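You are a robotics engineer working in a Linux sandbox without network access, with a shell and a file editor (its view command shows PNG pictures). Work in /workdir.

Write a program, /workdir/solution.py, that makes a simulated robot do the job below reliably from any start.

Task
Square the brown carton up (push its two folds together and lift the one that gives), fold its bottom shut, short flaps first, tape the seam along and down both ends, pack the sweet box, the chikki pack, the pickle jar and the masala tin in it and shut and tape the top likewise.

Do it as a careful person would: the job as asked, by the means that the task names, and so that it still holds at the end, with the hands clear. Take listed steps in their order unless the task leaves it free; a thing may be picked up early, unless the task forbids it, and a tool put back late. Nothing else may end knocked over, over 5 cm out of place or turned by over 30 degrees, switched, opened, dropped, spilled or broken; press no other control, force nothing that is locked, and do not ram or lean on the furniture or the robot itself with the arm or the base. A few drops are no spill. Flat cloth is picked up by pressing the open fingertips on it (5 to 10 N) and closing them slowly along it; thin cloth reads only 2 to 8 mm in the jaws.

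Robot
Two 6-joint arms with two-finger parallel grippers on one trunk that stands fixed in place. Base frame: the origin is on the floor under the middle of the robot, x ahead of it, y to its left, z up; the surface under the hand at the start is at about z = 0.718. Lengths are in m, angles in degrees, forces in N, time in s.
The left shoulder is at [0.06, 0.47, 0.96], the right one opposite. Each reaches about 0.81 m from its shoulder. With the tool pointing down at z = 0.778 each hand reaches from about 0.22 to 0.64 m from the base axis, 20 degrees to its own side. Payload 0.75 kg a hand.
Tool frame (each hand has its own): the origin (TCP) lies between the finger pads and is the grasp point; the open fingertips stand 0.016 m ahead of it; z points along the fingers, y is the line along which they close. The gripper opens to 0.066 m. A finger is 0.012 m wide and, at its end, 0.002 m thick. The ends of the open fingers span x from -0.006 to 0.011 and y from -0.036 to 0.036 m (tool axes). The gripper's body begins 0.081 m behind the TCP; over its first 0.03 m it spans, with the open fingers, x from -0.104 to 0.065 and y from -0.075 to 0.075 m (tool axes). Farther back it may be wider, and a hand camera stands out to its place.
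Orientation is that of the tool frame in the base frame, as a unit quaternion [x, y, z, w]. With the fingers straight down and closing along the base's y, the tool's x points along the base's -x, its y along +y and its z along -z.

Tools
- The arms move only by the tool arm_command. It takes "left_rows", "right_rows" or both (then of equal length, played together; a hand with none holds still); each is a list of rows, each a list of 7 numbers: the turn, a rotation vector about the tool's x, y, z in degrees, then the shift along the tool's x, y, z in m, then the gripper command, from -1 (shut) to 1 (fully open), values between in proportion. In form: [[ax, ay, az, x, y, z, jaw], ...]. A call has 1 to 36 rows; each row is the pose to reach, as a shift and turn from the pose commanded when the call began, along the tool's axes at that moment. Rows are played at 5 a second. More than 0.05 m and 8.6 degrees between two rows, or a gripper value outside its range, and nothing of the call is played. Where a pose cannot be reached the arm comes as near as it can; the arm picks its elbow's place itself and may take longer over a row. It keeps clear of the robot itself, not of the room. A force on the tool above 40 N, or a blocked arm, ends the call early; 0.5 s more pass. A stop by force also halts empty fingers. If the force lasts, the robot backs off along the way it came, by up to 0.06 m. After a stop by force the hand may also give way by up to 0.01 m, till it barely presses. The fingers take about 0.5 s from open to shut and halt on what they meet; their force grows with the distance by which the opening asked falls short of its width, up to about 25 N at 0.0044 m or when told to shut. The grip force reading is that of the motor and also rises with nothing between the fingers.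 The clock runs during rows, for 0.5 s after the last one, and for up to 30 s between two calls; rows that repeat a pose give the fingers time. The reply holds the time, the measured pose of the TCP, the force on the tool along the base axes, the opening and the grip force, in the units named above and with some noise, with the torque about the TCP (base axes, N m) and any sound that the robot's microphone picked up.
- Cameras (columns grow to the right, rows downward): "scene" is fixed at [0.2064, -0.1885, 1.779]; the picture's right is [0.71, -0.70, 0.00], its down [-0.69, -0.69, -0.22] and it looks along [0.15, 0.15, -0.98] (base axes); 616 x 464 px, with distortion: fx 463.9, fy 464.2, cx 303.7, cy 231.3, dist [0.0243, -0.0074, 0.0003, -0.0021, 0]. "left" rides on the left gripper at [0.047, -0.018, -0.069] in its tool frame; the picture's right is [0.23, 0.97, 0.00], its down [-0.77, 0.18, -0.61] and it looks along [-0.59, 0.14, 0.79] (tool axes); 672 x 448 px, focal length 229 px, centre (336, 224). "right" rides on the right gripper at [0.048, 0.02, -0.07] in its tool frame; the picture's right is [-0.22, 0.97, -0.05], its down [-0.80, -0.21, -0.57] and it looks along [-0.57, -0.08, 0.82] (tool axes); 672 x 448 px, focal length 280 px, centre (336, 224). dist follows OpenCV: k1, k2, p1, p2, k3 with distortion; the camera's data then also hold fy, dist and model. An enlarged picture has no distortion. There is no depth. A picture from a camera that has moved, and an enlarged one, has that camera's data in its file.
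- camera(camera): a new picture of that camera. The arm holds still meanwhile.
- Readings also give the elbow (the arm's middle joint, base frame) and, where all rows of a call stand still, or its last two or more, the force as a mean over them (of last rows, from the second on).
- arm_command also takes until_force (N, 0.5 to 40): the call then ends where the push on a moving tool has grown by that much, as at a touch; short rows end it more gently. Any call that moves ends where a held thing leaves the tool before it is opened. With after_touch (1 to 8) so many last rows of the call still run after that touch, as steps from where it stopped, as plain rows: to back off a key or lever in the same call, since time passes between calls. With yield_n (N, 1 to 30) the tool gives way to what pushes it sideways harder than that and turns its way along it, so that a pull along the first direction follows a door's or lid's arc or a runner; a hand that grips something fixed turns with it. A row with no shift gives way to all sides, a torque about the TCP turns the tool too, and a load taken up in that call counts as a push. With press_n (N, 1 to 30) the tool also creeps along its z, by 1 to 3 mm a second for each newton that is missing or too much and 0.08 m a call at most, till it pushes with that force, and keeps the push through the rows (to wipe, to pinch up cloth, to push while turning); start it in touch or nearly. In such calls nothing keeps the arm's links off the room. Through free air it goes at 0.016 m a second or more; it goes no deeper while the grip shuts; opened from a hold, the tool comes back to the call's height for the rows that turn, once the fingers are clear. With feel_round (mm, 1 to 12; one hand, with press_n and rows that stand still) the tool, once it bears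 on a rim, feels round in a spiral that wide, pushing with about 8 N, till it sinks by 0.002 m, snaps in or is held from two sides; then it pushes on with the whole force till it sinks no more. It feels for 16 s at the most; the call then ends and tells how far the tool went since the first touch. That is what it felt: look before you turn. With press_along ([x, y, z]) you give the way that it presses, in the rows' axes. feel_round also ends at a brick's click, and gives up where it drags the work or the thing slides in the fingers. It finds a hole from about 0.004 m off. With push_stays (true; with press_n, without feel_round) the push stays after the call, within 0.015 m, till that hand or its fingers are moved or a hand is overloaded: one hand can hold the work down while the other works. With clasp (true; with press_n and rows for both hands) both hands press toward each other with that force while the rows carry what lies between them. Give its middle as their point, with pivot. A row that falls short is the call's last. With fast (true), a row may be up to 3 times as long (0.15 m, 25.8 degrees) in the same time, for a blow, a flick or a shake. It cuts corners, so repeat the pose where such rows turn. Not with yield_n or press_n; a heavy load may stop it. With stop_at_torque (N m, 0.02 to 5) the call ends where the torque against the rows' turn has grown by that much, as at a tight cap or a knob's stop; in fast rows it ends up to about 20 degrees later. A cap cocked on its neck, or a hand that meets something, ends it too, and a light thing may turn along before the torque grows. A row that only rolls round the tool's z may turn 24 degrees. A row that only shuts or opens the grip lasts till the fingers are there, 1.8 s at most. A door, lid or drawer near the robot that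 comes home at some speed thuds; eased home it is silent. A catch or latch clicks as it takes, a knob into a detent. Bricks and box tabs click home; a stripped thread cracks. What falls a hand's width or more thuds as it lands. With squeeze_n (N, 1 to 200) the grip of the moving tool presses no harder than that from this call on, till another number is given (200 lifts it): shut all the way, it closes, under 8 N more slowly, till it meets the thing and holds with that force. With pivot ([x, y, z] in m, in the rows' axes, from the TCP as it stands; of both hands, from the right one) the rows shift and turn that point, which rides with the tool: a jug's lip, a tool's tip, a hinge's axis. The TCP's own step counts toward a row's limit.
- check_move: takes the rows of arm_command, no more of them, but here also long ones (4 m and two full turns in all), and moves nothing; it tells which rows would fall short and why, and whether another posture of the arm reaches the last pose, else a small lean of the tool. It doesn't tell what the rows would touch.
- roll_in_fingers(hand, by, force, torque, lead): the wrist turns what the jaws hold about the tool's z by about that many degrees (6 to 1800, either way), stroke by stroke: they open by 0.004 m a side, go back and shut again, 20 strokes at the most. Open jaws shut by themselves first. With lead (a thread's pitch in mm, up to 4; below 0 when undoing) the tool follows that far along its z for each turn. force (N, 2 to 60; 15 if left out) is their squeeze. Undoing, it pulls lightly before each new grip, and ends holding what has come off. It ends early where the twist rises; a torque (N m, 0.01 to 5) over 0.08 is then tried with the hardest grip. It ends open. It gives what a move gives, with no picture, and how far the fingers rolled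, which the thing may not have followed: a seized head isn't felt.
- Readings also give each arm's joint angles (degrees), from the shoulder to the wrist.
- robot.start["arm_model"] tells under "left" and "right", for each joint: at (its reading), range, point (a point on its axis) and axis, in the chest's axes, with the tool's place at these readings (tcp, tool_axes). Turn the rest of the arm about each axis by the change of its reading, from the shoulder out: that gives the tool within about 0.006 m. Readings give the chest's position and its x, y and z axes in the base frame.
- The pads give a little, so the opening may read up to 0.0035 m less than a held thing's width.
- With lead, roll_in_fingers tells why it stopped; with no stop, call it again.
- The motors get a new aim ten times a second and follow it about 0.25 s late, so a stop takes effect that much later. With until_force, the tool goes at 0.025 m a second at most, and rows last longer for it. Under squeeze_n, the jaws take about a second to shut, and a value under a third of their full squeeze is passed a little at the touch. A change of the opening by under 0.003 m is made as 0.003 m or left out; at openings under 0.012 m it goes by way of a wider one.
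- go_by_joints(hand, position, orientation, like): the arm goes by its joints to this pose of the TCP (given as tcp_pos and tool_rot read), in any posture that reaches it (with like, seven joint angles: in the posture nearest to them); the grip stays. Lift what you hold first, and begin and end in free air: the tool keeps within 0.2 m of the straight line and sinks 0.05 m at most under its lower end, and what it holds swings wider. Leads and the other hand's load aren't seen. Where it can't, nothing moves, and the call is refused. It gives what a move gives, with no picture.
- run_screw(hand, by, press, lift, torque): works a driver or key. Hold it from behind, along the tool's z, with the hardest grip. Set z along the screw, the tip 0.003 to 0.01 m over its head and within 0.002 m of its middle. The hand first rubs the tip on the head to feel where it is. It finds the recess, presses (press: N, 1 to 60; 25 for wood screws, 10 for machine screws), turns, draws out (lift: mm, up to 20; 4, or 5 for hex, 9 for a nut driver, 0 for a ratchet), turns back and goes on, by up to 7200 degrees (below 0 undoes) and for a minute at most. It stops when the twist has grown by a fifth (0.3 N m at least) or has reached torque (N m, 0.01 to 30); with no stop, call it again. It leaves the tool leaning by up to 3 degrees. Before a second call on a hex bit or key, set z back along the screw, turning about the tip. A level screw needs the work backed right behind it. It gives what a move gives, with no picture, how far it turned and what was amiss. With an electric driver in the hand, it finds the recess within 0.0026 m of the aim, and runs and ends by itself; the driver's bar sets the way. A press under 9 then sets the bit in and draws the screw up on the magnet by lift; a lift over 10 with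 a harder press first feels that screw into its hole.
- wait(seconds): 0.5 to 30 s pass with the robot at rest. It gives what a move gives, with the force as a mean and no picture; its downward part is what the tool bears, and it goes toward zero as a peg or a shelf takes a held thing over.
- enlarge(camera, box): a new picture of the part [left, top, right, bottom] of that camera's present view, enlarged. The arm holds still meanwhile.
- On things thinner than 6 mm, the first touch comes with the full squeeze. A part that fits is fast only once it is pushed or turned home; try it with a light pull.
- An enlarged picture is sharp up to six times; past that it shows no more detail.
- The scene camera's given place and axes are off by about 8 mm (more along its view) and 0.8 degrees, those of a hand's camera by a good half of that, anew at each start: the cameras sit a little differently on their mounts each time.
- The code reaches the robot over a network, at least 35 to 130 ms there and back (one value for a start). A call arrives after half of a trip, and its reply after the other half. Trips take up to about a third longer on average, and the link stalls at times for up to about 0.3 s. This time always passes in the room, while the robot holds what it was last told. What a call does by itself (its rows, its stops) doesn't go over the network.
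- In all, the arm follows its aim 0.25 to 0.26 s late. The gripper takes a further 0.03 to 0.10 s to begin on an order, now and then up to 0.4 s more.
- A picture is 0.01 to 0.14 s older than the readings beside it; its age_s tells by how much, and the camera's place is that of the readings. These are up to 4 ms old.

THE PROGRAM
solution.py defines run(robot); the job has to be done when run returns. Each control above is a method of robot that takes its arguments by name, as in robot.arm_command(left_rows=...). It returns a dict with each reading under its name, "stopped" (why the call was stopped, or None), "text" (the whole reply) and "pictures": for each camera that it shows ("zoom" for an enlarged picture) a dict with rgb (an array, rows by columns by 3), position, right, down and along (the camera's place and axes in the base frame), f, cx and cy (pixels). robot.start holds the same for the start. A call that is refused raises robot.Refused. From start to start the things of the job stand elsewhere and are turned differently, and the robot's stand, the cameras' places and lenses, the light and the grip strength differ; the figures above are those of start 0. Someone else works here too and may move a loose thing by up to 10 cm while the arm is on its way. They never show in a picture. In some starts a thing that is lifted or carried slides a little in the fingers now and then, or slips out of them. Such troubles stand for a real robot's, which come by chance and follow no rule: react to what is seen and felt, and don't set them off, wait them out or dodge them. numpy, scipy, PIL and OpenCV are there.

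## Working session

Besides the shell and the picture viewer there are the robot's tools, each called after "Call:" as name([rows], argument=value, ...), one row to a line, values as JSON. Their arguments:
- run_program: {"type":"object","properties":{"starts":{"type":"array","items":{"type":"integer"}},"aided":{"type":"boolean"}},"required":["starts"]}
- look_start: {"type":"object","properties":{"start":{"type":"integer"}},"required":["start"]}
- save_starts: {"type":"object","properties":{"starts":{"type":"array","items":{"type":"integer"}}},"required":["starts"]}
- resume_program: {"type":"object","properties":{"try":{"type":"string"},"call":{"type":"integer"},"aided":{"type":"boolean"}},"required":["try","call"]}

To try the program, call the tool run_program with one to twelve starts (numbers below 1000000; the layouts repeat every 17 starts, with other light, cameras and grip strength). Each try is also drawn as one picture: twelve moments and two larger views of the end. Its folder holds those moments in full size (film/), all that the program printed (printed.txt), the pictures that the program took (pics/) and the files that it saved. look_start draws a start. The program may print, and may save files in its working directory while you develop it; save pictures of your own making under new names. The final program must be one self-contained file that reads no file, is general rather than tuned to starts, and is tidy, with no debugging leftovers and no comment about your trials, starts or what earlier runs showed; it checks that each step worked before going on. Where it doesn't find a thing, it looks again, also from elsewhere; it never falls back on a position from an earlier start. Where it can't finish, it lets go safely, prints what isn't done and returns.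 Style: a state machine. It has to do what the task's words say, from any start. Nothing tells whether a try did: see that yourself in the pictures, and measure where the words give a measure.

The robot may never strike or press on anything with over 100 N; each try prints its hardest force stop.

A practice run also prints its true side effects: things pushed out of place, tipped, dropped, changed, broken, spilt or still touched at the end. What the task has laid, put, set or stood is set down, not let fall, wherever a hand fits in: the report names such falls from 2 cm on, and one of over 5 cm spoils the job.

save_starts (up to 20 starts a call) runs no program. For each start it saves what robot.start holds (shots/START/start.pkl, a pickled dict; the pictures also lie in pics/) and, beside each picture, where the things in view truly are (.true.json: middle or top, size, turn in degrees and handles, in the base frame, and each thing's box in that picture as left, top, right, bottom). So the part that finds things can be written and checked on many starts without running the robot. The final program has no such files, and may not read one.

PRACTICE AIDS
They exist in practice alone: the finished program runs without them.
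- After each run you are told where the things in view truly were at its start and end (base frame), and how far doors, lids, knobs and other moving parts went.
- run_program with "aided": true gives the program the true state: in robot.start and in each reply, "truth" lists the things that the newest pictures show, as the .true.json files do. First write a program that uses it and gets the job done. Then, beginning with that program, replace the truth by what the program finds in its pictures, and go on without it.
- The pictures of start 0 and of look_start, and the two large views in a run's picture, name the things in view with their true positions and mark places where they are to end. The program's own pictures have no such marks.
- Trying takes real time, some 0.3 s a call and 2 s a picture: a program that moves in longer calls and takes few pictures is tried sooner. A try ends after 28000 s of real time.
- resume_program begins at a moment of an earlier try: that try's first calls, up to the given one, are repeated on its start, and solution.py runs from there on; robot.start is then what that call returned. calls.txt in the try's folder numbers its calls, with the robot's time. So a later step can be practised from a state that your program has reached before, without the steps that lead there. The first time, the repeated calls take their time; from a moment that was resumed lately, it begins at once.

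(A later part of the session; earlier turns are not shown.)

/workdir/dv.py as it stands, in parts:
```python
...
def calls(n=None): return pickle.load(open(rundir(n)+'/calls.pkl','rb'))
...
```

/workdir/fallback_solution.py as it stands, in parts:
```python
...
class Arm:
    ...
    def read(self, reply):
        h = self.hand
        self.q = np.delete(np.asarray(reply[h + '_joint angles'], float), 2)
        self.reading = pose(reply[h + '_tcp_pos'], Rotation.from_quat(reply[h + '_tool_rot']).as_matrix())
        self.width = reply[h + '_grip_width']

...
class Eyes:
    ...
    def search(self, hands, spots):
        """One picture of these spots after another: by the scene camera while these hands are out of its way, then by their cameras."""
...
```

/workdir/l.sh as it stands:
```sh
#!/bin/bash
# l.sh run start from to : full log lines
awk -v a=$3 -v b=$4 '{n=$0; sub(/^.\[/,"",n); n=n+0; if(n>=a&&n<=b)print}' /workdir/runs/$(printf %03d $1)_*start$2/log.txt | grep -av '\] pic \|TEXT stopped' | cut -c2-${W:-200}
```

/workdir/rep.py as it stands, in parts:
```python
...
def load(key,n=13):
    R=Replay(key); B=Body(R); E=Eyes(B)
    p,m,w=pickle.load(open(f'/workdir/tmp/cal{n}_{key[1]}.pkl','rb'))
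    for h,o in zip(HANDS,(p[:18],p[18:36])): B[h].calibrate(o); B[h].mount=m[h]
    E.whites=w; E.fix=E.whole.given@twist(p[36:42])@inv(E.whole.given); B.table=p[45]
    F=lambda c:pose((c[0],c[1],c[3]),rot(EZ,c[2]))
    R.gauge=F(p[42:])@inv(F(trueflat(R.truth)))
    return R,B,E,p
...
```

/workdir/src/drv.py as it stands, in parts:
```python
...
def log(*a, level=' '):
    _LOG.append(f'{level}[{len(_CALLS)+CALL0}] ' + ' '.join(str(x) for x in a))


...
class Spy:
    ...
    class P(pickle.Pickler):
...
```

View /workdir/tmp/a.png

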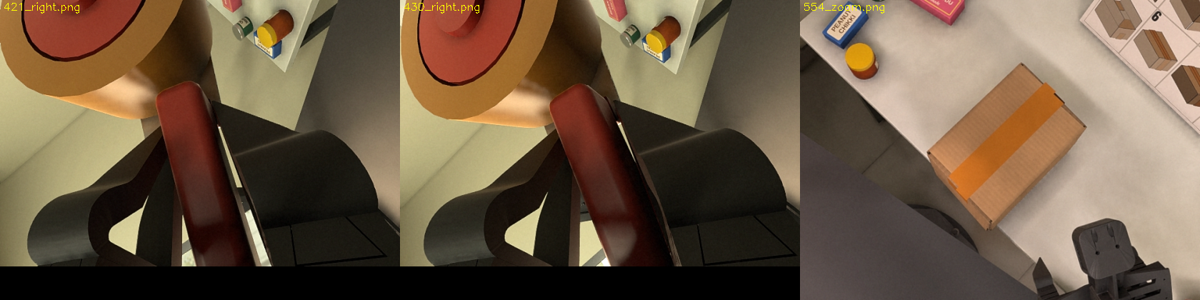

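```bash
cd /workdir && W=170 ./l.sh 77 306 326 350 | sed 's/ LW=8.?\?//; s/ t90//; s/BBF.*RBF=9.?\?//' | cut -c1-112; for d in runs/07[567]_*; do echo -n "$(basename $d | cut -c10-) "; python3 - $d <<'E'
import re,sys,pickle,numpy as np
L=open(sys.argv[1]+'/log.txt').read().split('\n'); out=[]; cur=None
C=pickle.load(open(sys.argv[1]+'/calls.pkl','rb')); g=max(c[2].get('right_grasp_force',0) for c in C)
for l in L:
    m=re.search(r'#\d+ (\w+)',l)
    if m:
        if cur: P=np.array(cur); out.append(f'{(P[-1]-P[0]).tolist()} held{h}')
        cur=[] if m[1]=='tape' else None; h=0
    if cur is not None:
        h+='held' in l
        m=re.search(r' C\((\S+) (\S+) ',l)
        if m: cur.append((int(m[1]),int(m[2])))
print(round(g),*out,end=' | ')
E
done
```

```text
[326] roll R(543 -117 310)e(2 -1 -3)w22F(23 11 -1) C(384 -92 850) y-17  load(555 -141 287) y-29 t89
[327]   held p91 tape gun s0.72 (2 2 3) [ 1.6 -6.8 -0.7] err (3 -0 -2)
[328] roll R(542 -115 310)e(1 0 -3)w22F(22 12 -0) C(384 -92 850) y-17  load(554 -140 287) y-22 t90
[329] roll R(542 -116 313)e(1 -0 -0)w22F(21 11 -2) C(384 -92 850) y-17  load(554 -140 290) y-19 t90
[330] HEARD rip
[330] roll R(529 -109 312)e(-5 5 -2)w22F(26 7 -1) C(378 -92 850) y-15  load(541 -132 288) y0 t91
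[331] HEARD rip
[331] roll R(523 -108 329)e(-8 5 -6)w22F(9 -1 -11) C(378 -92 850) y-15  load(536 -132 305) y0 t92
[332] HEARD rip
[332] roll R(515 -103 351)e(-8 7 -4)w22F(25 8 -0) C(378 -92 850) y-15  load(529 -128 328) y-4 t92
[333] roll R(530 -114 356)e(-3 -1 1)w22F(-18 -10 -11) C(378 -92 850) y-15  load(544 -138 332) y4 t93
[334] roll R(507 -107 381)e(1 -1 -2)w22F(19 11 1) C(378 -92 850) y-15  load(525 -132 361) y-5 t93
[335] roll R(489 -102 379)e(1 -1 -4)w22F(18 12 0) C(378 -92 850) y-15  load(505 -126 358) y-4 t93
[336] roll R(486 -100 374)e(1 -0 -3)w22F(18 11 2) C(378 -92 850) y-15  load(503 -124 353) y-4 t93
[337]   held p92 tape gun s0.82 (0 2 2) [ 0.5 -3.6 -1.1] err (2 -0 -1)
[338] roll R(484 -102 378)e(-2 -2 0)w22F(-15 -11 -12) C(378 -92 850) y-15  load(500 -127 357) y-17 t90
[339] roll R(484 -99 378)e(-1 1 0)w22F(-16 -10 -13) C(378 -92 850) y-15  load(500 -124 357) y-16 t90
[340] roll R(486 -99 378)e(1 1 0)w22F(-3 -2 -2) C(378 -92 850) y-15  load(502 -124 358) y-15 t90
[341] HEARD rip
[341] roll R(490 -99 368)e(5 1 -4)w22F(5 1 6) C(378 -90 850) y-15  load(506 -124 348) y-17 t90
[342] roll R(478 -102 361)e(12 -7 -10)w23F(20 7 5) C(378 -90 850) y-15  load(496 -128 343) y-16 t90
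[343] roll R(477 -102 361)e(11 -8 -10)w23F(15 5 2) C(378 -90 850) y-15  load(495 -128 343) y-15 t90
[344] roll R(456 -95 361)e(11 -6 -10)w23F(20 10 5) C(358 -84 850) y-14  load(475 -121 343) y-16 t90
[345] roll R(456 -94 361)e(10 -5 -11)w23F(18 9 7) C(358 -84 850) y-14  load(474 -121 343) y-16 t90
[346] roll R(447 -89 373)e(2 -0 -5)w22F(-0 1 -12) C(355 -84 850) y-14  load(463 -114 351) y-11 t91
[347]   held p93 tape gun s0.80 (-1 2 1) [ 0.6 -1.7 -0.9] err (4 0 -0)
[348] roll R(444 -90 378)e(-0 -1 -1)w22F(-12 -10 -11) C(355 -84 850) y-14  load(461 -115 356) y-17 t90
[349] roll R(447 -86 372)e(2 3 -2)w22F(3 4 13) C(355 -83 850) y-14  load(462 -112 350) y-19 t90
[350] roll R(446 -85 372)e(2 3 -2)w22F(6 4 18) C(355 -83 850) y-14  load(462 -111 350) y-19 t89
114 23 [6, -1] held9 [2, -1] held9 | 115 34 [-1, 0] held6 [0, 0] held6 | 118 30 [-2, 3] held6 [-1, 0] held6 | 104 21 [0, 1] held7 | 108 34 [2, -1] held6 [0, 0] held6 | 110 24 [0, 0] held7 [1, 0] held7 | 111 28 [6, -1] held8 | 117 34 [5, 0] held6 [0, 0] held6 | 222 34 [2, -1] held6 [0, 0] held6 | 224 31 [-3, -1] held6 [0, 0] held6 | 245 34 [-3, 1] held6 [0, -1] held6 | 253 34 [-5, 2] held6 | 111 28 [0, 3] held6 [0, 0] held6 | 236 31 [-4, 4] held6 [0, 0] held6 | 248 34 [4, 1] held6 [0, 0] held6 | 257 34 [-3, 1] held6 [0, 0] held6 | 306 32 [-29, 10] held9 [2, -1] held6 [0, 0] held6 | 309 24 [1, 2] held7 [7, -3] held8 | 310 33 [-1, 2] held6 [0, 0] held6 | 311 24 [9, 0] held8 [6, -2] held8 | 312 34 [2, -2] held6 [1, 0] held6 | 313 34 [0, 0] held6 [0, 0] held6 | 317 34 [1, 2] held6 [0, 0] held6 | 320 34 [1, 1] held6 [0, -1] held6 | 
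```

```bash
cd /workdir && wc -l src/*.py && cat build.sh
```

```text
   341 src/arms.py
    66 src/arms0.py
   240 src/dev.py
     2 src/devcal.py
   247 src/drv.py
   414 src/eyes.py
   949 src/job.py
   147 src/kin.py
     9 src/main.py
   297 src/vis.py
  2712 total
#!/bin/bash
# builds the final solution.py and lists names that are never used
cd /workdir; cat src/{kin,vis,arms,eyes,job,main}.py > ${1:-solution.py}
python3 - ${1:-solution.py} <<'P'
import ast,sys,collections
src=open(sys.argv[1]).read(); t=ast.parse(src); use=collections.Counter()
for n in ast.walk(t):
    if isinstance(n,ast.Name) and isinstance(n.ctx,ast.Load): use[n.id]+=1
    if isinstance(n,ast.Attribute) and isinstance(n.ctx,ast.Load): use[n.attr]+=1
for n in ast.walk(t):
    names=[n.name] if isinstance(n,(ast.FunctionDef,ast.ClassDef)) else [n.id] if isinstance(n,ast.Name) else [n.attr] if isinstance(n,ast.Attribute) else [a.asname or a.name for a in n.names] if isinstance(n,(ast.Import,ast.ImportFrom)) else []
    for k in names:
        if not use[k] and k not in('_','run') and not k.startswith('__'): print('unused',k,n.lineno)
    if isinstance(n,ast.FunctionDef):
        loads={m.id for m in ast.walk(n) if isinstance(m,ast.Name) and isinstance(m.ctx,ast.Load)}
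        for k in {m.id for m in ast.walk(n) if isinstance(m,ast.Name)}|{a.arg for a in n.args.args}:
            if k not in loads and k not in('_','self'): print('unused local',k,n.name)
print(len(src.splitlines()),'lines, longest',max(map(len,src.splitlines())), sum(len(l)>140 for l in src.splitlines()),'over 140')
P
```

```bash
cd /workdir && grep -n "def \|^class " src/job.py src/arms.py
```

```text
src/job.py:16:def is_round(name):
src/job.py:20:def apart(A, B, distance, angle):
src/job.py:24:def rim_points(shapes):
src/job.py:29:def hover(T, table):
src/job.py:34:class Bench:
src/job.py:37:    def __init__(self, body, eyes):
src/job.py:44:    def shapes(self, name, frame):
src/job.py:47:    def note(self, name, frame):
src/job.py:51:    def clear_of(self, skip):
src/job.py:55:    def spot(self, name, *views, rough=False):
src/job.py:72:    def seek(self, names, hands=HANDS):
src/job.py:85:    def reach_for(self, name, hand, hold, opening=OPEN):
src/job.py:89:        def look():
src/job.py:112:    def take(self, name, hand, hold):
src/job.py:132:    def check_hold(self):
src/job.py:147:    def release(self, frame, opening=OPEN):
src/job.py:154:    def set_down(self, frame):
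src/job.py:165:    def grasp(self, name, turn, tilt, offset=0.0, side=0):
src/job.py:170:    def grasps(self, name):
src/job.py:174:    def within_reach(self, name):
src/job.py:178:    def graspable(self, name, hand, hold, frame, margin=0.002, skip=(), also=()):
src/job.py:185:    def packing_grasp(self, name, frame, margin=0.002, skip=()):
src/job.py:194:    def footprint(self, name):
src/job.py:197:    def stands_in(self, name, zone):
src/job.py:200:    def plan_move(self, name, zone, to_pack, skip=()):
src/job.py:229:    def move_aside(self, name, zone, to_pack=False):
src/job.py:237:    def make_way(self, name, zone, to_pack=False):
src/job.py:247:    def gun_handy(self, frame, zone, margin):
src/job.py:251:    def slide_gun(self, goals):
src/job.py:276:    def make_gun_handy(self, zone):
src/job.py:300:def at_flap(side, angle, radius):
src/job.py:305:def on_seam(x, y, z, dip):
src/job.py:310:def gun_at(x, z, pitch):
src/job.py:315:class Job:
src/job.py:318:    def __init__(self, robot):
src/job.py:330:    def frame(self):
src/job.py:334:    def unpacked(self):
src/job.py:337:    def expect(self, carton=None):
src/job.py:341:    def glance(self, *hands):
src/job.py:349:    def inspect(self):
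src/job.py:357:    def approach(self, opening, **ways):
src/job.py:368:    def both(self, opening, stance, steps, speed=0.035):
src/job.py:382:    def look_round(self, count):
src/job.py:398:    def survey(self):
src/job.py:424:    def flat_way(self):
src/job.py:437:    def make_room(self, zone):
src/job.py:450:    def clear_table(self):
src/job.py:457:    def slide_flat(self):
src/job.py:465:        def touch(hand, frames, spots):
src/job.py:492:    def calibrate(self):
src/job.py:501:    def square(self):
src/job.py:511:        def stop(dip):
src/job.py:514:        def fold(angle):
src/job.py:517:        def squeeze(angle, force, at):
src/job.py:521:        def over_fold(angle):
src/job.py:524:        def under_fold(dip, out):
src/job.py:571:    def pinch(self, hand='right'):
src/job.py:576:    def stand_up(self):
src/job.py:599:    def carry_by_flap(self, spot):
src/job.py:614:    def crease(self):
src/job.py:622:    def fold_bottom_shorts(self):
src/job.py:631:        def stance(side, inward, up, dip, force):
src/job.py:641:    def crease_bottom_shorts(self):
src/job.py:642:        def stance(side, inward, up, force):
src/job.py:652:    def fold_top_shorts(self):
src/job.py:654:        def stance(side, inward, up, force):
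src/job.py:672:    def fold_longs(self):
src/job.py:680:        def stance(side, angle, radius, dip, force):
src/job.py:710:    def take_gun(self):
src/job.py:715:    def roll(self, x, z, pitch, push=(0, 0), **options):
src/job.py:721:    def lay(self, stations, push):
src/job.py:739:    def tape(self):
src/job.py:772:    def bare_places(self, view):
src/job.py:786:    def check_tape(self):
src/job.py:801:    def turn_over(self):
src/job.py:824:    def spread_longs(self):
src/job.py:833:        def stance(side, angle, radius, dip, force):
src/job.py:843:    def slot(self, name):
src/job.py:848:    def is_packed(self, name):
src/job.py:859:    def pack(self):
src/job.py:881:    def put_in(self, name, hold):
src/job.py:886:        def held_at(share, y, z):
src/job.py:902:    def finish(self):
src/job.py:912:    def let_go(self):
src/job.py:932:    def step(self, state):
src/arms.py:5:class Trouble(Exception):
src/arms.py:17:def twist(p):
src/arms.py:21:def hand_balls(width):
src/arms.py:31:def box_gap(balls, box):
src/arms.py:37:def ball_gap(a, b):
src/arms.py:41:class Arm:
src/arms.py:44:    def __init__(self, hand):
src/arms.py:56:    def calibrate(self, p):
src/arms.py:60:    def read(self, reply):
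src/arms.py:66:    def tool_at(self, q):
src/arms.py:69:    def truly(self, q, reading):
src/arms.py:73:    def tool(self):
src/arms.py:78:    def aim(self):
src/arms.py:82:    def solutions(self, T):
src/arms.py:86:    def follow(self, poses, q):
src/arms.py:99:    def balls(self, q, width=None):
src/arms.py:107:    def least_rows(self, path):
src/arms.py:112:    def order(self, q):
src/arms.py:132:class Body:
src/arms.py:135:    def __init__(self, robot):
src/arms.py:145:    def __getitem__(self, hand):
src/arms.py:148:    def take(self, reply):
src/arms.py:155:    def guess_command(arm):
src/arms.py:160:    def rest(self):
src/arms.py:163:    def play(self, paths, **options):
src/arms.py:190:    def by_joints(self, hand, q):
src/arms.py:201:    def move(self, left=None, right=None, speed=0.08, spin=30.0, settle=0.0, **options):
src/arms.py:219:    def settle(self, *hands, within=0.0015):
src/arms.py:233:    def grip(self, opening, *hands, squeeze=200):
src/arms.py:242:    def bear(self, hand, force=(0, 0, 0), at=TIP):
src/arms.py:246:    def room(self, hand, q, width=None, skip=(), also=()):
src/arms.py:258:    def route(self, hand, goal, margin=0.03):
src/arms.py:263:        def free(a, b):
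src/arms.py:295:    def posture_for(self, hand, poses):
src/arms.py:306:    def can(self, hand, poses, skip=(), margin=0.002, also=(), elbow=30):
src/arms.py:312:    def travel(self, hand, target, then=()):
```

```bash
cd /workdir && sed -n 244,382p src/job.py
```

```text
                    return True
        return False

    def gun_handy(self, frame, zone, margin):
        return plan_at(zone, apply(frame, self.footprint(GUN))).min() > margin and all(
            self.graspable(GUN, 'right', GUN_GRASP, frame @ upright(0, 0, 0, turn), margin) for turn in np.linspace(-400, 400, 5) * margin)

    def slide_gun(self, goals):
        """Slide the gun by its handle to the first of these places to which there is a way."""
        body, here, room = self.body, self.frames[GUN], self.clear_of([GUN])
        holds = [placed(rot(EX, side) @ lean(EX, dip, flipped), TIP, (-0.085, -0.0265, 0.02))
                 for side in (0, 12, -12) for dip in (90, 110) for flipped in (False, True)]
        holds = [hold for hold in holds if self.graspable(GUN, 'right', hold, here, 0.006)]
        least = min(plan_at(room, rim_points(self.shapes(GUN, here))).min(), 0.012)
        for goal in goals:
            for hold in holds:
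                way = [blend(here @ hold, goal @ hold, t) for t in np.linspace(0, 1, 9)]
                rims = np.vstack([rim_points(self.shapes(GUN, T @ inv(hold))) for T in way])
                if plan_at(room, rims).min() >= least and body.can('right', [raised(way[0], 0.1), *way, raised(way[-1], 0.07)], [GUN]):
                    self.reach_for(GUN, 'right', hold, 0.05)
                    body.grip(0, 'right', squeeze=12)
                    if self.gun_home is None:
                        self.gun_home = self.frames[GUN]
                    body.move(right=way[-1], speed=0.05, spin=20)
                    self.note(GUN, goal)
                    body.grip(0.05, 'right')
                    body.move(right=raised(way[-1], 0.07))
                    if not self.spot(GUN, self.eyes.shot('right'), self.eyes.shot('scene')):
                        self.seek([GUN], ['right'])
                    return
        raise Trouble('there is no way to slide the tape gun')

    def make_gun_handy(self, zone):
        """Slide the gun out of the zone to where it can be taken for taping, if it has to be; whether it was slid."""
        here, zone = self.frames[GUN], distance_plan(zone)
        if self.gun_handy(here, zone, 0.004):
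            return False
        goals = [upright(x, y, self.body.table, yaw) for x, y, yaw in block(np.arange(0.38, 0.66, 0.02), np.arange(-0.66, -0.38, 0.02), range(-40, 70, 10))]
        goals.sort(key=lambda goal: np.dot(gap(here, goal), (1, 0.0015)))
        self.slide_gun(goal for goal in goals if self.gun_handy(goal, zone, 0.018))
        return True


# ---------------------------------------------------------------- the job

SQUARING_ZONE = [block((-0.17, 0.265), (-0.133, 0.133), (0,)), block((-0.25, 0.405), (-0.085, 0.085), (0,))]
STANDING_ZONE = [apply(upright(x, y, 0, yaw), block((-a, a), (-b, b), (0,)))
                 for x, y, yaw in (BOTTOM_SPOT, PACK_SPOT, TOP_SPOT) for a, b in ((0.13, 0.11), (0.18, 0.045), (0.05, 0.225))]
WATCH = vec(50, -38, 125, 0, 58, 0)
SLOTS = {'sweet box': (-0.01, 0.0), 'chikki pack': (0.053, 0.0), 'pickle jar': (-0.002, 0.032), 'masala tin': (-0.002, -0.032)}
MM = 0.001
SHUT = 72
STEPS = ['square the carton', 'tape the bottom', *(f'pack the {name}' for name in GOODS), 'tape the top', 'put the tape gun back']
MOST_VISITS, MOST_TROUBLES = 16, 14


def at_flap(side, angle, radius):
    """A point on a long flap that is folded in by an angle, in the rim's frame."""
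    return vec(0, side * ((WIDE + BOARD) / 2 - radius * sind(angle)), radius * cosd(angle))


def on_seam(x, y, z, dip):
    """The left hand with its fingertips side by side along the seam, in the rim's frame."""
    return placed(lean(-EY, dip, True), TIP_BACK, vec(x, y, z) * MM)


def gun_at(x, z, pitch):
    """The gun upright over the seam with its roller at x, z, in the rim's frame."""
    return placed(rot(EY, pitch) @ np.column_stack([unit(EX - EZ), unit(EX + EZ), -EY]), ROLLER, vec(x, 0, z) * MM)


class Job:
    """The states of the job. Each begins with a look, checks its own outcome and returns the next state."""

    def __init__(self, robot):
        self.body = Body(robot)
        self.eyes = Eyes(self.body)
        self.bench = Bench(self.body, self.eyes)
        self.carton = self.site = self.packing = None
        self.done = []
        self.patching = False
        self.visits = collections.Counter()

    # -- looking at the carton

    @property
    def frame(self):
        return self.carton.frame(self.body.table)

    @property
    def unpacked(self):
        return [name for name in GOODS if f'pack the {name}' not in self.done]

    def expect(self, carton=None):
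        self.carton = carton or self.carton
        self.body.things['carton'] = [box_of(part) for part in self.carton.parts(self.body.table)]

    def glance(self, *hands):
        """Find the carton with the scene camera and these hands' cameras."""
        carton = self.carton
        views = [self.eyes.zoom(carton.parts(self.body.table).mean((0, 1)), 0.27), *map(self.eyes.shot, hands)]
        self.eyes.find_carton(views, carton, {0: 4, ON_BOTTOM: 8, ON_FLAPS: 12}[carton.rim])
        self.expect()
        return views

    def inspect(self):
        """Stand back and find the carton."""
        self.expect()
        for h in HANDS:
            self.body.travel(h, WATCH)
        self.body.grip(OPEN, *HANDS)
        return self.glance(*HANDS)

    def approach(self, opening, **ways):
        """Bring hands to the starts of their ways, and make sure that the carton has stayed put meanwhile."""
        self.body.grip(opening, *ways)
        for h, way in ways.items():
            self.body.travel(h, way[0], way[1:])
        self.body.settle(*ways)
        now = copy.copy(self.carton)
        self.eyes.find_carton([self.eyes.zoom(self.frame[:3, 3], 0.3)], now, 3)
        if not now.near(self.carton.place, 0.015, 6):
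            raise Trouble('the carton has been moved')

    def both(self, opening, stance, steps, speed=0.035):
        """Both hands in step from either side; stance(side, *step) is a pose and a push in the rim's frame."""
        K = self.frame
        if opening is not None:
            self.approach(opening, **{h: [K @ stance(SIDE[h], *step)[0] for step in steps] for h in HANDS})
            steps = steps[1:]
        for step in steps:
            goals = {}
            for h in HANDS:
                T, push = stance(SIDE[h], *step)
                goals[h] = K @ T
                self.body.bear(h, K[:3, :3] @ push)
            self.body.move(**goals, speed=speed, spin=22)

    def look_round(self, count):
```

```bash
cd /workdir && sed -n 668,802p src/job.py; sed -n 900,949p src/job.py; cat src/main.py
```

```text
        self.body.grip(OPEN, *HANDS)
        self.both(None, stance, [(40, 0, 0), (40, 60, 0)], 0.06)
        return self.fold_longs

    def fold_longs(self):
        """Scoop both long flaps shut; the left hand then holds both down."""
        body = self.body
        self.inspect()
        if not self.carton.longs_bent and not self.carton.near(BOTTOM_SPOT, 0.02, 6):
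            self.carry_by_flap(BOTTOM_SPOT)
            return self.fold_longs

        def stance(side, angle, radius, dip, force):
            along = max(angle, -28)
            return (placed(lean(-side * EY, dip, True), TIP_FRONT if angle < dip else TIP_BACK, at_flap(side, angle, radius * MM)),
                    -force * vec(0, side * cosd(along), sind(along)))

        widest = self.carton.longs.min()
        steps = [(-72, 60, 48, 3), (-50, 57, 48, 4), (-28, 57, 42, 4), (0, 57, 25, 4), (30, 57, 25, 3), (60, 57, 25, 3), (80, 56, 25, 4), (90, 52, 25, 8)]
        if widest < -45:
            steps = [(-90, 110, 45, 0), (-105, 85, 45, 0), (-92, 62, 45, 0)] + steps
        else:
            steps = [(widest - 28, 72, 28, 0), (widest - 4, 57, 25, 0)] + [step for step in steps if step[0] > widest + 10]
        self.carton.longs_bent = True
        self.both(OPEN, stance, steps)
        K = self.frame
        body.bear('left', -3 * EZ)
        body.move(left=[K @ on_seam(0, 15, 6, 23), K @ on_seam(-30, -10, 6, 21)], speed=0.03)
        body.bear('left', -10 * EZ)
        body.move(left=K @ on_seam(-30, -10, 2, 23), speed=0.03)
        body.bear('right')
        body.move(right=shifted(body['right'].aim, K[:3, :3] @ (0, -0.05, 0.07)))
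        self.carton.longs[:] = 90
        self.expect()
        body.travel('right', WATCH)
        self.glance('right')
        if self.carton.longs.min() < SHUT:
            raise Trouble('the long flaps are not shut')
        return self.take_gun

    # -- taping

    def take_gun(self):
        self.bench.make_gun_handy(STANDING_ZONE)
        self.bench.take(GUN, 'right', GUN_GRASP)
        return self.tape

    def roll(self, x, z, pitch, push=(0, 0), **options):
        """Bring the gun's roller to x, z (mm) in the rim's frame, pushing along these two axes."""
        K, hold = self.frame, self.bench.hold
        self.body.bear('right', K[:3, :3] @ (push[0], 0, push[1]), apply(inv(hold), ROLLER))
        self.body.move(right=K @ gun_at(x, z, pitch) @ hold, speed=0.02 if any(push) else 0.05, spin=20, **options)

    def lay(self, stations, push):
        """Roll along one face. The tape is heard to unwind; where it is not, aim anew and press harder."""
        body, silent = self.body, 1
        for index, (x, z, pitch) in enumerate(stations):
            for attempt in range(2 if self.patching else 3):
                body.sounds = ''
                if attempt or not index:
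                    off = vec(x, z) - 6 * unit(push)
                    self.roll(*off, pitch)
                    self.bench.check_hold()
                    self.roll(*off, pitch, settle=0.0015)
                self.roll(x, z, pitch, np.multiply(push, 1 + 0.15 * attempt))
                if 'rip' not in body.sounds:
                    self.roll(x, z, pitch, np.multiply(push, 1.25 + 0.15 * attempt))
                silent = 0 if 'rip' in body.sounds else silent + 1
                if silent < 1 + (push[0] == 0):
                    break

    def tape(self):
        """Up the far end, along the seam and down the near end, where tilting the gun cuts the tape."""
        body, K = self.body, self.frame
        body.travel('right', K @ gun_at(150, 60, 20) @ self.bench.hold,
                    [K @ gun_at(*step) @ self.bench.hold for step in ((140, -45, 42), (104, 14, 33), (-104, 14, 22), (-126, -46, -12))])
        self.roll(150, 10, 25)
        self.roll(145, -42, 42)
        self.bench.check_hold()
        self.lay([(126, -42, 42), (126, -21, 41), (126, -2, 38)], (-11, 0))
        for step in ((136, -2, 38), (132, 26, 30), (104, 26, 33)):
            self.roll(*step)
        seam = [(x, 14, min(33, 29 + x / 15)) for x in np.linspace(101, -107, 11)]
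        self.lay(seam[:4], (0, -8))
        body.bear('left')
        body.move(left=[K @ on_seam(-30, -5, 15, 25), K @ on_seam(-30, 50, 15, 30)], speed=0.04)
        body.bear('left', -10 * EZ)
        body.move(left=K @ on_seam(-30, 50, 2, 35), speed=0.03)
        self.lay(seam[4:], (0, -8))
        for step in ((-106, 26, 20), (-136, 26, -10), (-136, -10, -20)):
            self.roll(*step)
        self.lay([(-126, -11, -20), (-126, -32, -14), (-126, -48, -10)], (8, 0))
        body.sounds = ''
        for pitch in range(-10, 31, 5):
            self.roll(-126, -47, pitch, (8, 0))
            if 'snap' in body.sounds:
                break
        for step in ((-145, -46, 10), (-160, 0, 15), (-160, 60, 25)):
            self.roll(*step)
        body.bear('left')
        body.move(left=shifted(body['left'].aim, (0, 0.05, 0.06)))
        self.bench.set_down(self.bench.frames[GUN])
        return self.check_tape

    def bare_places(self, view):
        """How many places along the seam and down both ends show no tape."""
        body, K = self.body, self.frame
        contrasts = [*tape_contrast(view, K, [(x, 0, 0) for x in np.linspace(-0.1, 0.1, 11)])]
        for h, side in SIDE.items():
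            places = [(-side * (LONG / 2 + BOARD), 0, z) for z in (-0.013, -0.027, -0.044)]
            middle = apply(K, places[1])
            choice = self.eyes.viewpoints(h, middle, 0.16, 0.28, 100)
            choice.sort(key=lambda q: side * K[:3, 0] @ unit((body[h].tool_at(q) @ body[h].mount)[:3, 3] - middle))
            body.travel(h, min(choice[:6], key=lambda q: np.abs(q - WATCH).sum(), default=WATCH))
            contrasts += [*tape_contrast(self.eyes.shot(h), K, places)]
            body.travel(h, WATCH)
        return sum(contrast < 0.13 for contrast in contrasts)

    def check_tape(self):
        """With the hands off, the flaps have to stay shut under an unbroken strip; else tape once more."""
        view, bottom = self.inspect()[0], self.carton.rim == ON_FLAPS
        if self.carton.longs.min() < SHUT:
            return self.fold_longs
        if not self.bare_places(view):
            self.done.append('tape the bottom' if bottom else 'tape the top')
        elif not self.patching:
            self.patching = True
            return self.fold_longs
        self.patching = False
        return self.turn_over if bottom else self.finish

    # -- packing

    def turn_over(self):
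        """Clasp the carton between both hands and roll it over on to its bottom."""
    # -- ending

    def finish(self):
        """Put the gun back where it was found, and take the hands away."""
        bench = self.bench
        if bench.gun_home is not None and apart(bench.frames[GUN], bench.gun_home, 0.02, 10):
            bench.slide_gun([blend(bench.gun_home, bench.frames[GUN], t) for t in (0, 0.05, 0.1)])
            return self.finish
        self.done.append('put the tape gun back')
        self.eyes.park(*HANDS)
        return None

    def let_go(self):
        """Set down what is carried, open the hands and draw them back."""
        body, bench = self.body, self.bench
        body.rest()
        for h in HANDS:
            body.bear(h)
            if bench.load and bench.hand == h and body[h].width < 0.012:
                bench.release(bench.frames[bench.load])
            if not (bench.load and bench.hand == h):
                body.grip(max(0.045, body[h].width), h)
        for h in HANDS[::-1]:
            T = body[h].aim
            if body.room(h, body[h].goal) < 0.02:
                ways = [shifted(T, 0.05 * unit(way)) for way in (-T[:3, 2], EZ - T[:3, 2] + 1e-3, EZ, shoulder(h) - T[:3, 3])]
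                paths = [path for path in (body[h].follow([blend(T, way, k / 5) for k in range(1, 6)], body[h].goal) for way in ways) if path]
                if paths:
                    body.play({h: max(paths, key=lambda path: sum(body.room(h, q) for q in path))})
        if bench.load:
            bench.set_down(bench.frames[bench.load])

    def step(self, state):
        """Run one state and return the next. After trouble, let go and take the work up again where that can be done."""
        self.visits[state.__name__] += 1
        if self.visits[state.__name__] > MOST_VISITS:
            return None
        try:
            return state()
        except (Trouble, self.body.robot.Refused) as trouble:
            print(f'{state.__name__}: {trouble}')
            self.visits['trouble'] += 1
        for _ in range(3):
            try:
                self.let_go()
                break
            except (Trouble, self.body.robot.Refused) as trouble:
                print(f'letting go: {trouble}')
        fallback = {self.stand_up: self.square, self.take_gun: self.fold_longs, self.tape: self.fold_longs, self.calibrate: self.slide_flat}
        return fallback.get(state, state) if self.visits['trouble'] < MOST_TROUBLES else None


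def run(robot):
    job = Job(robot)
    state = job.survey
    while state:
        state = job.step(state)
    undone = [step for step in STEPS if step not in job.done]
    print('Not done: ' + ', '.join(undone) if undone else 'The carton is packed and taped.')
```

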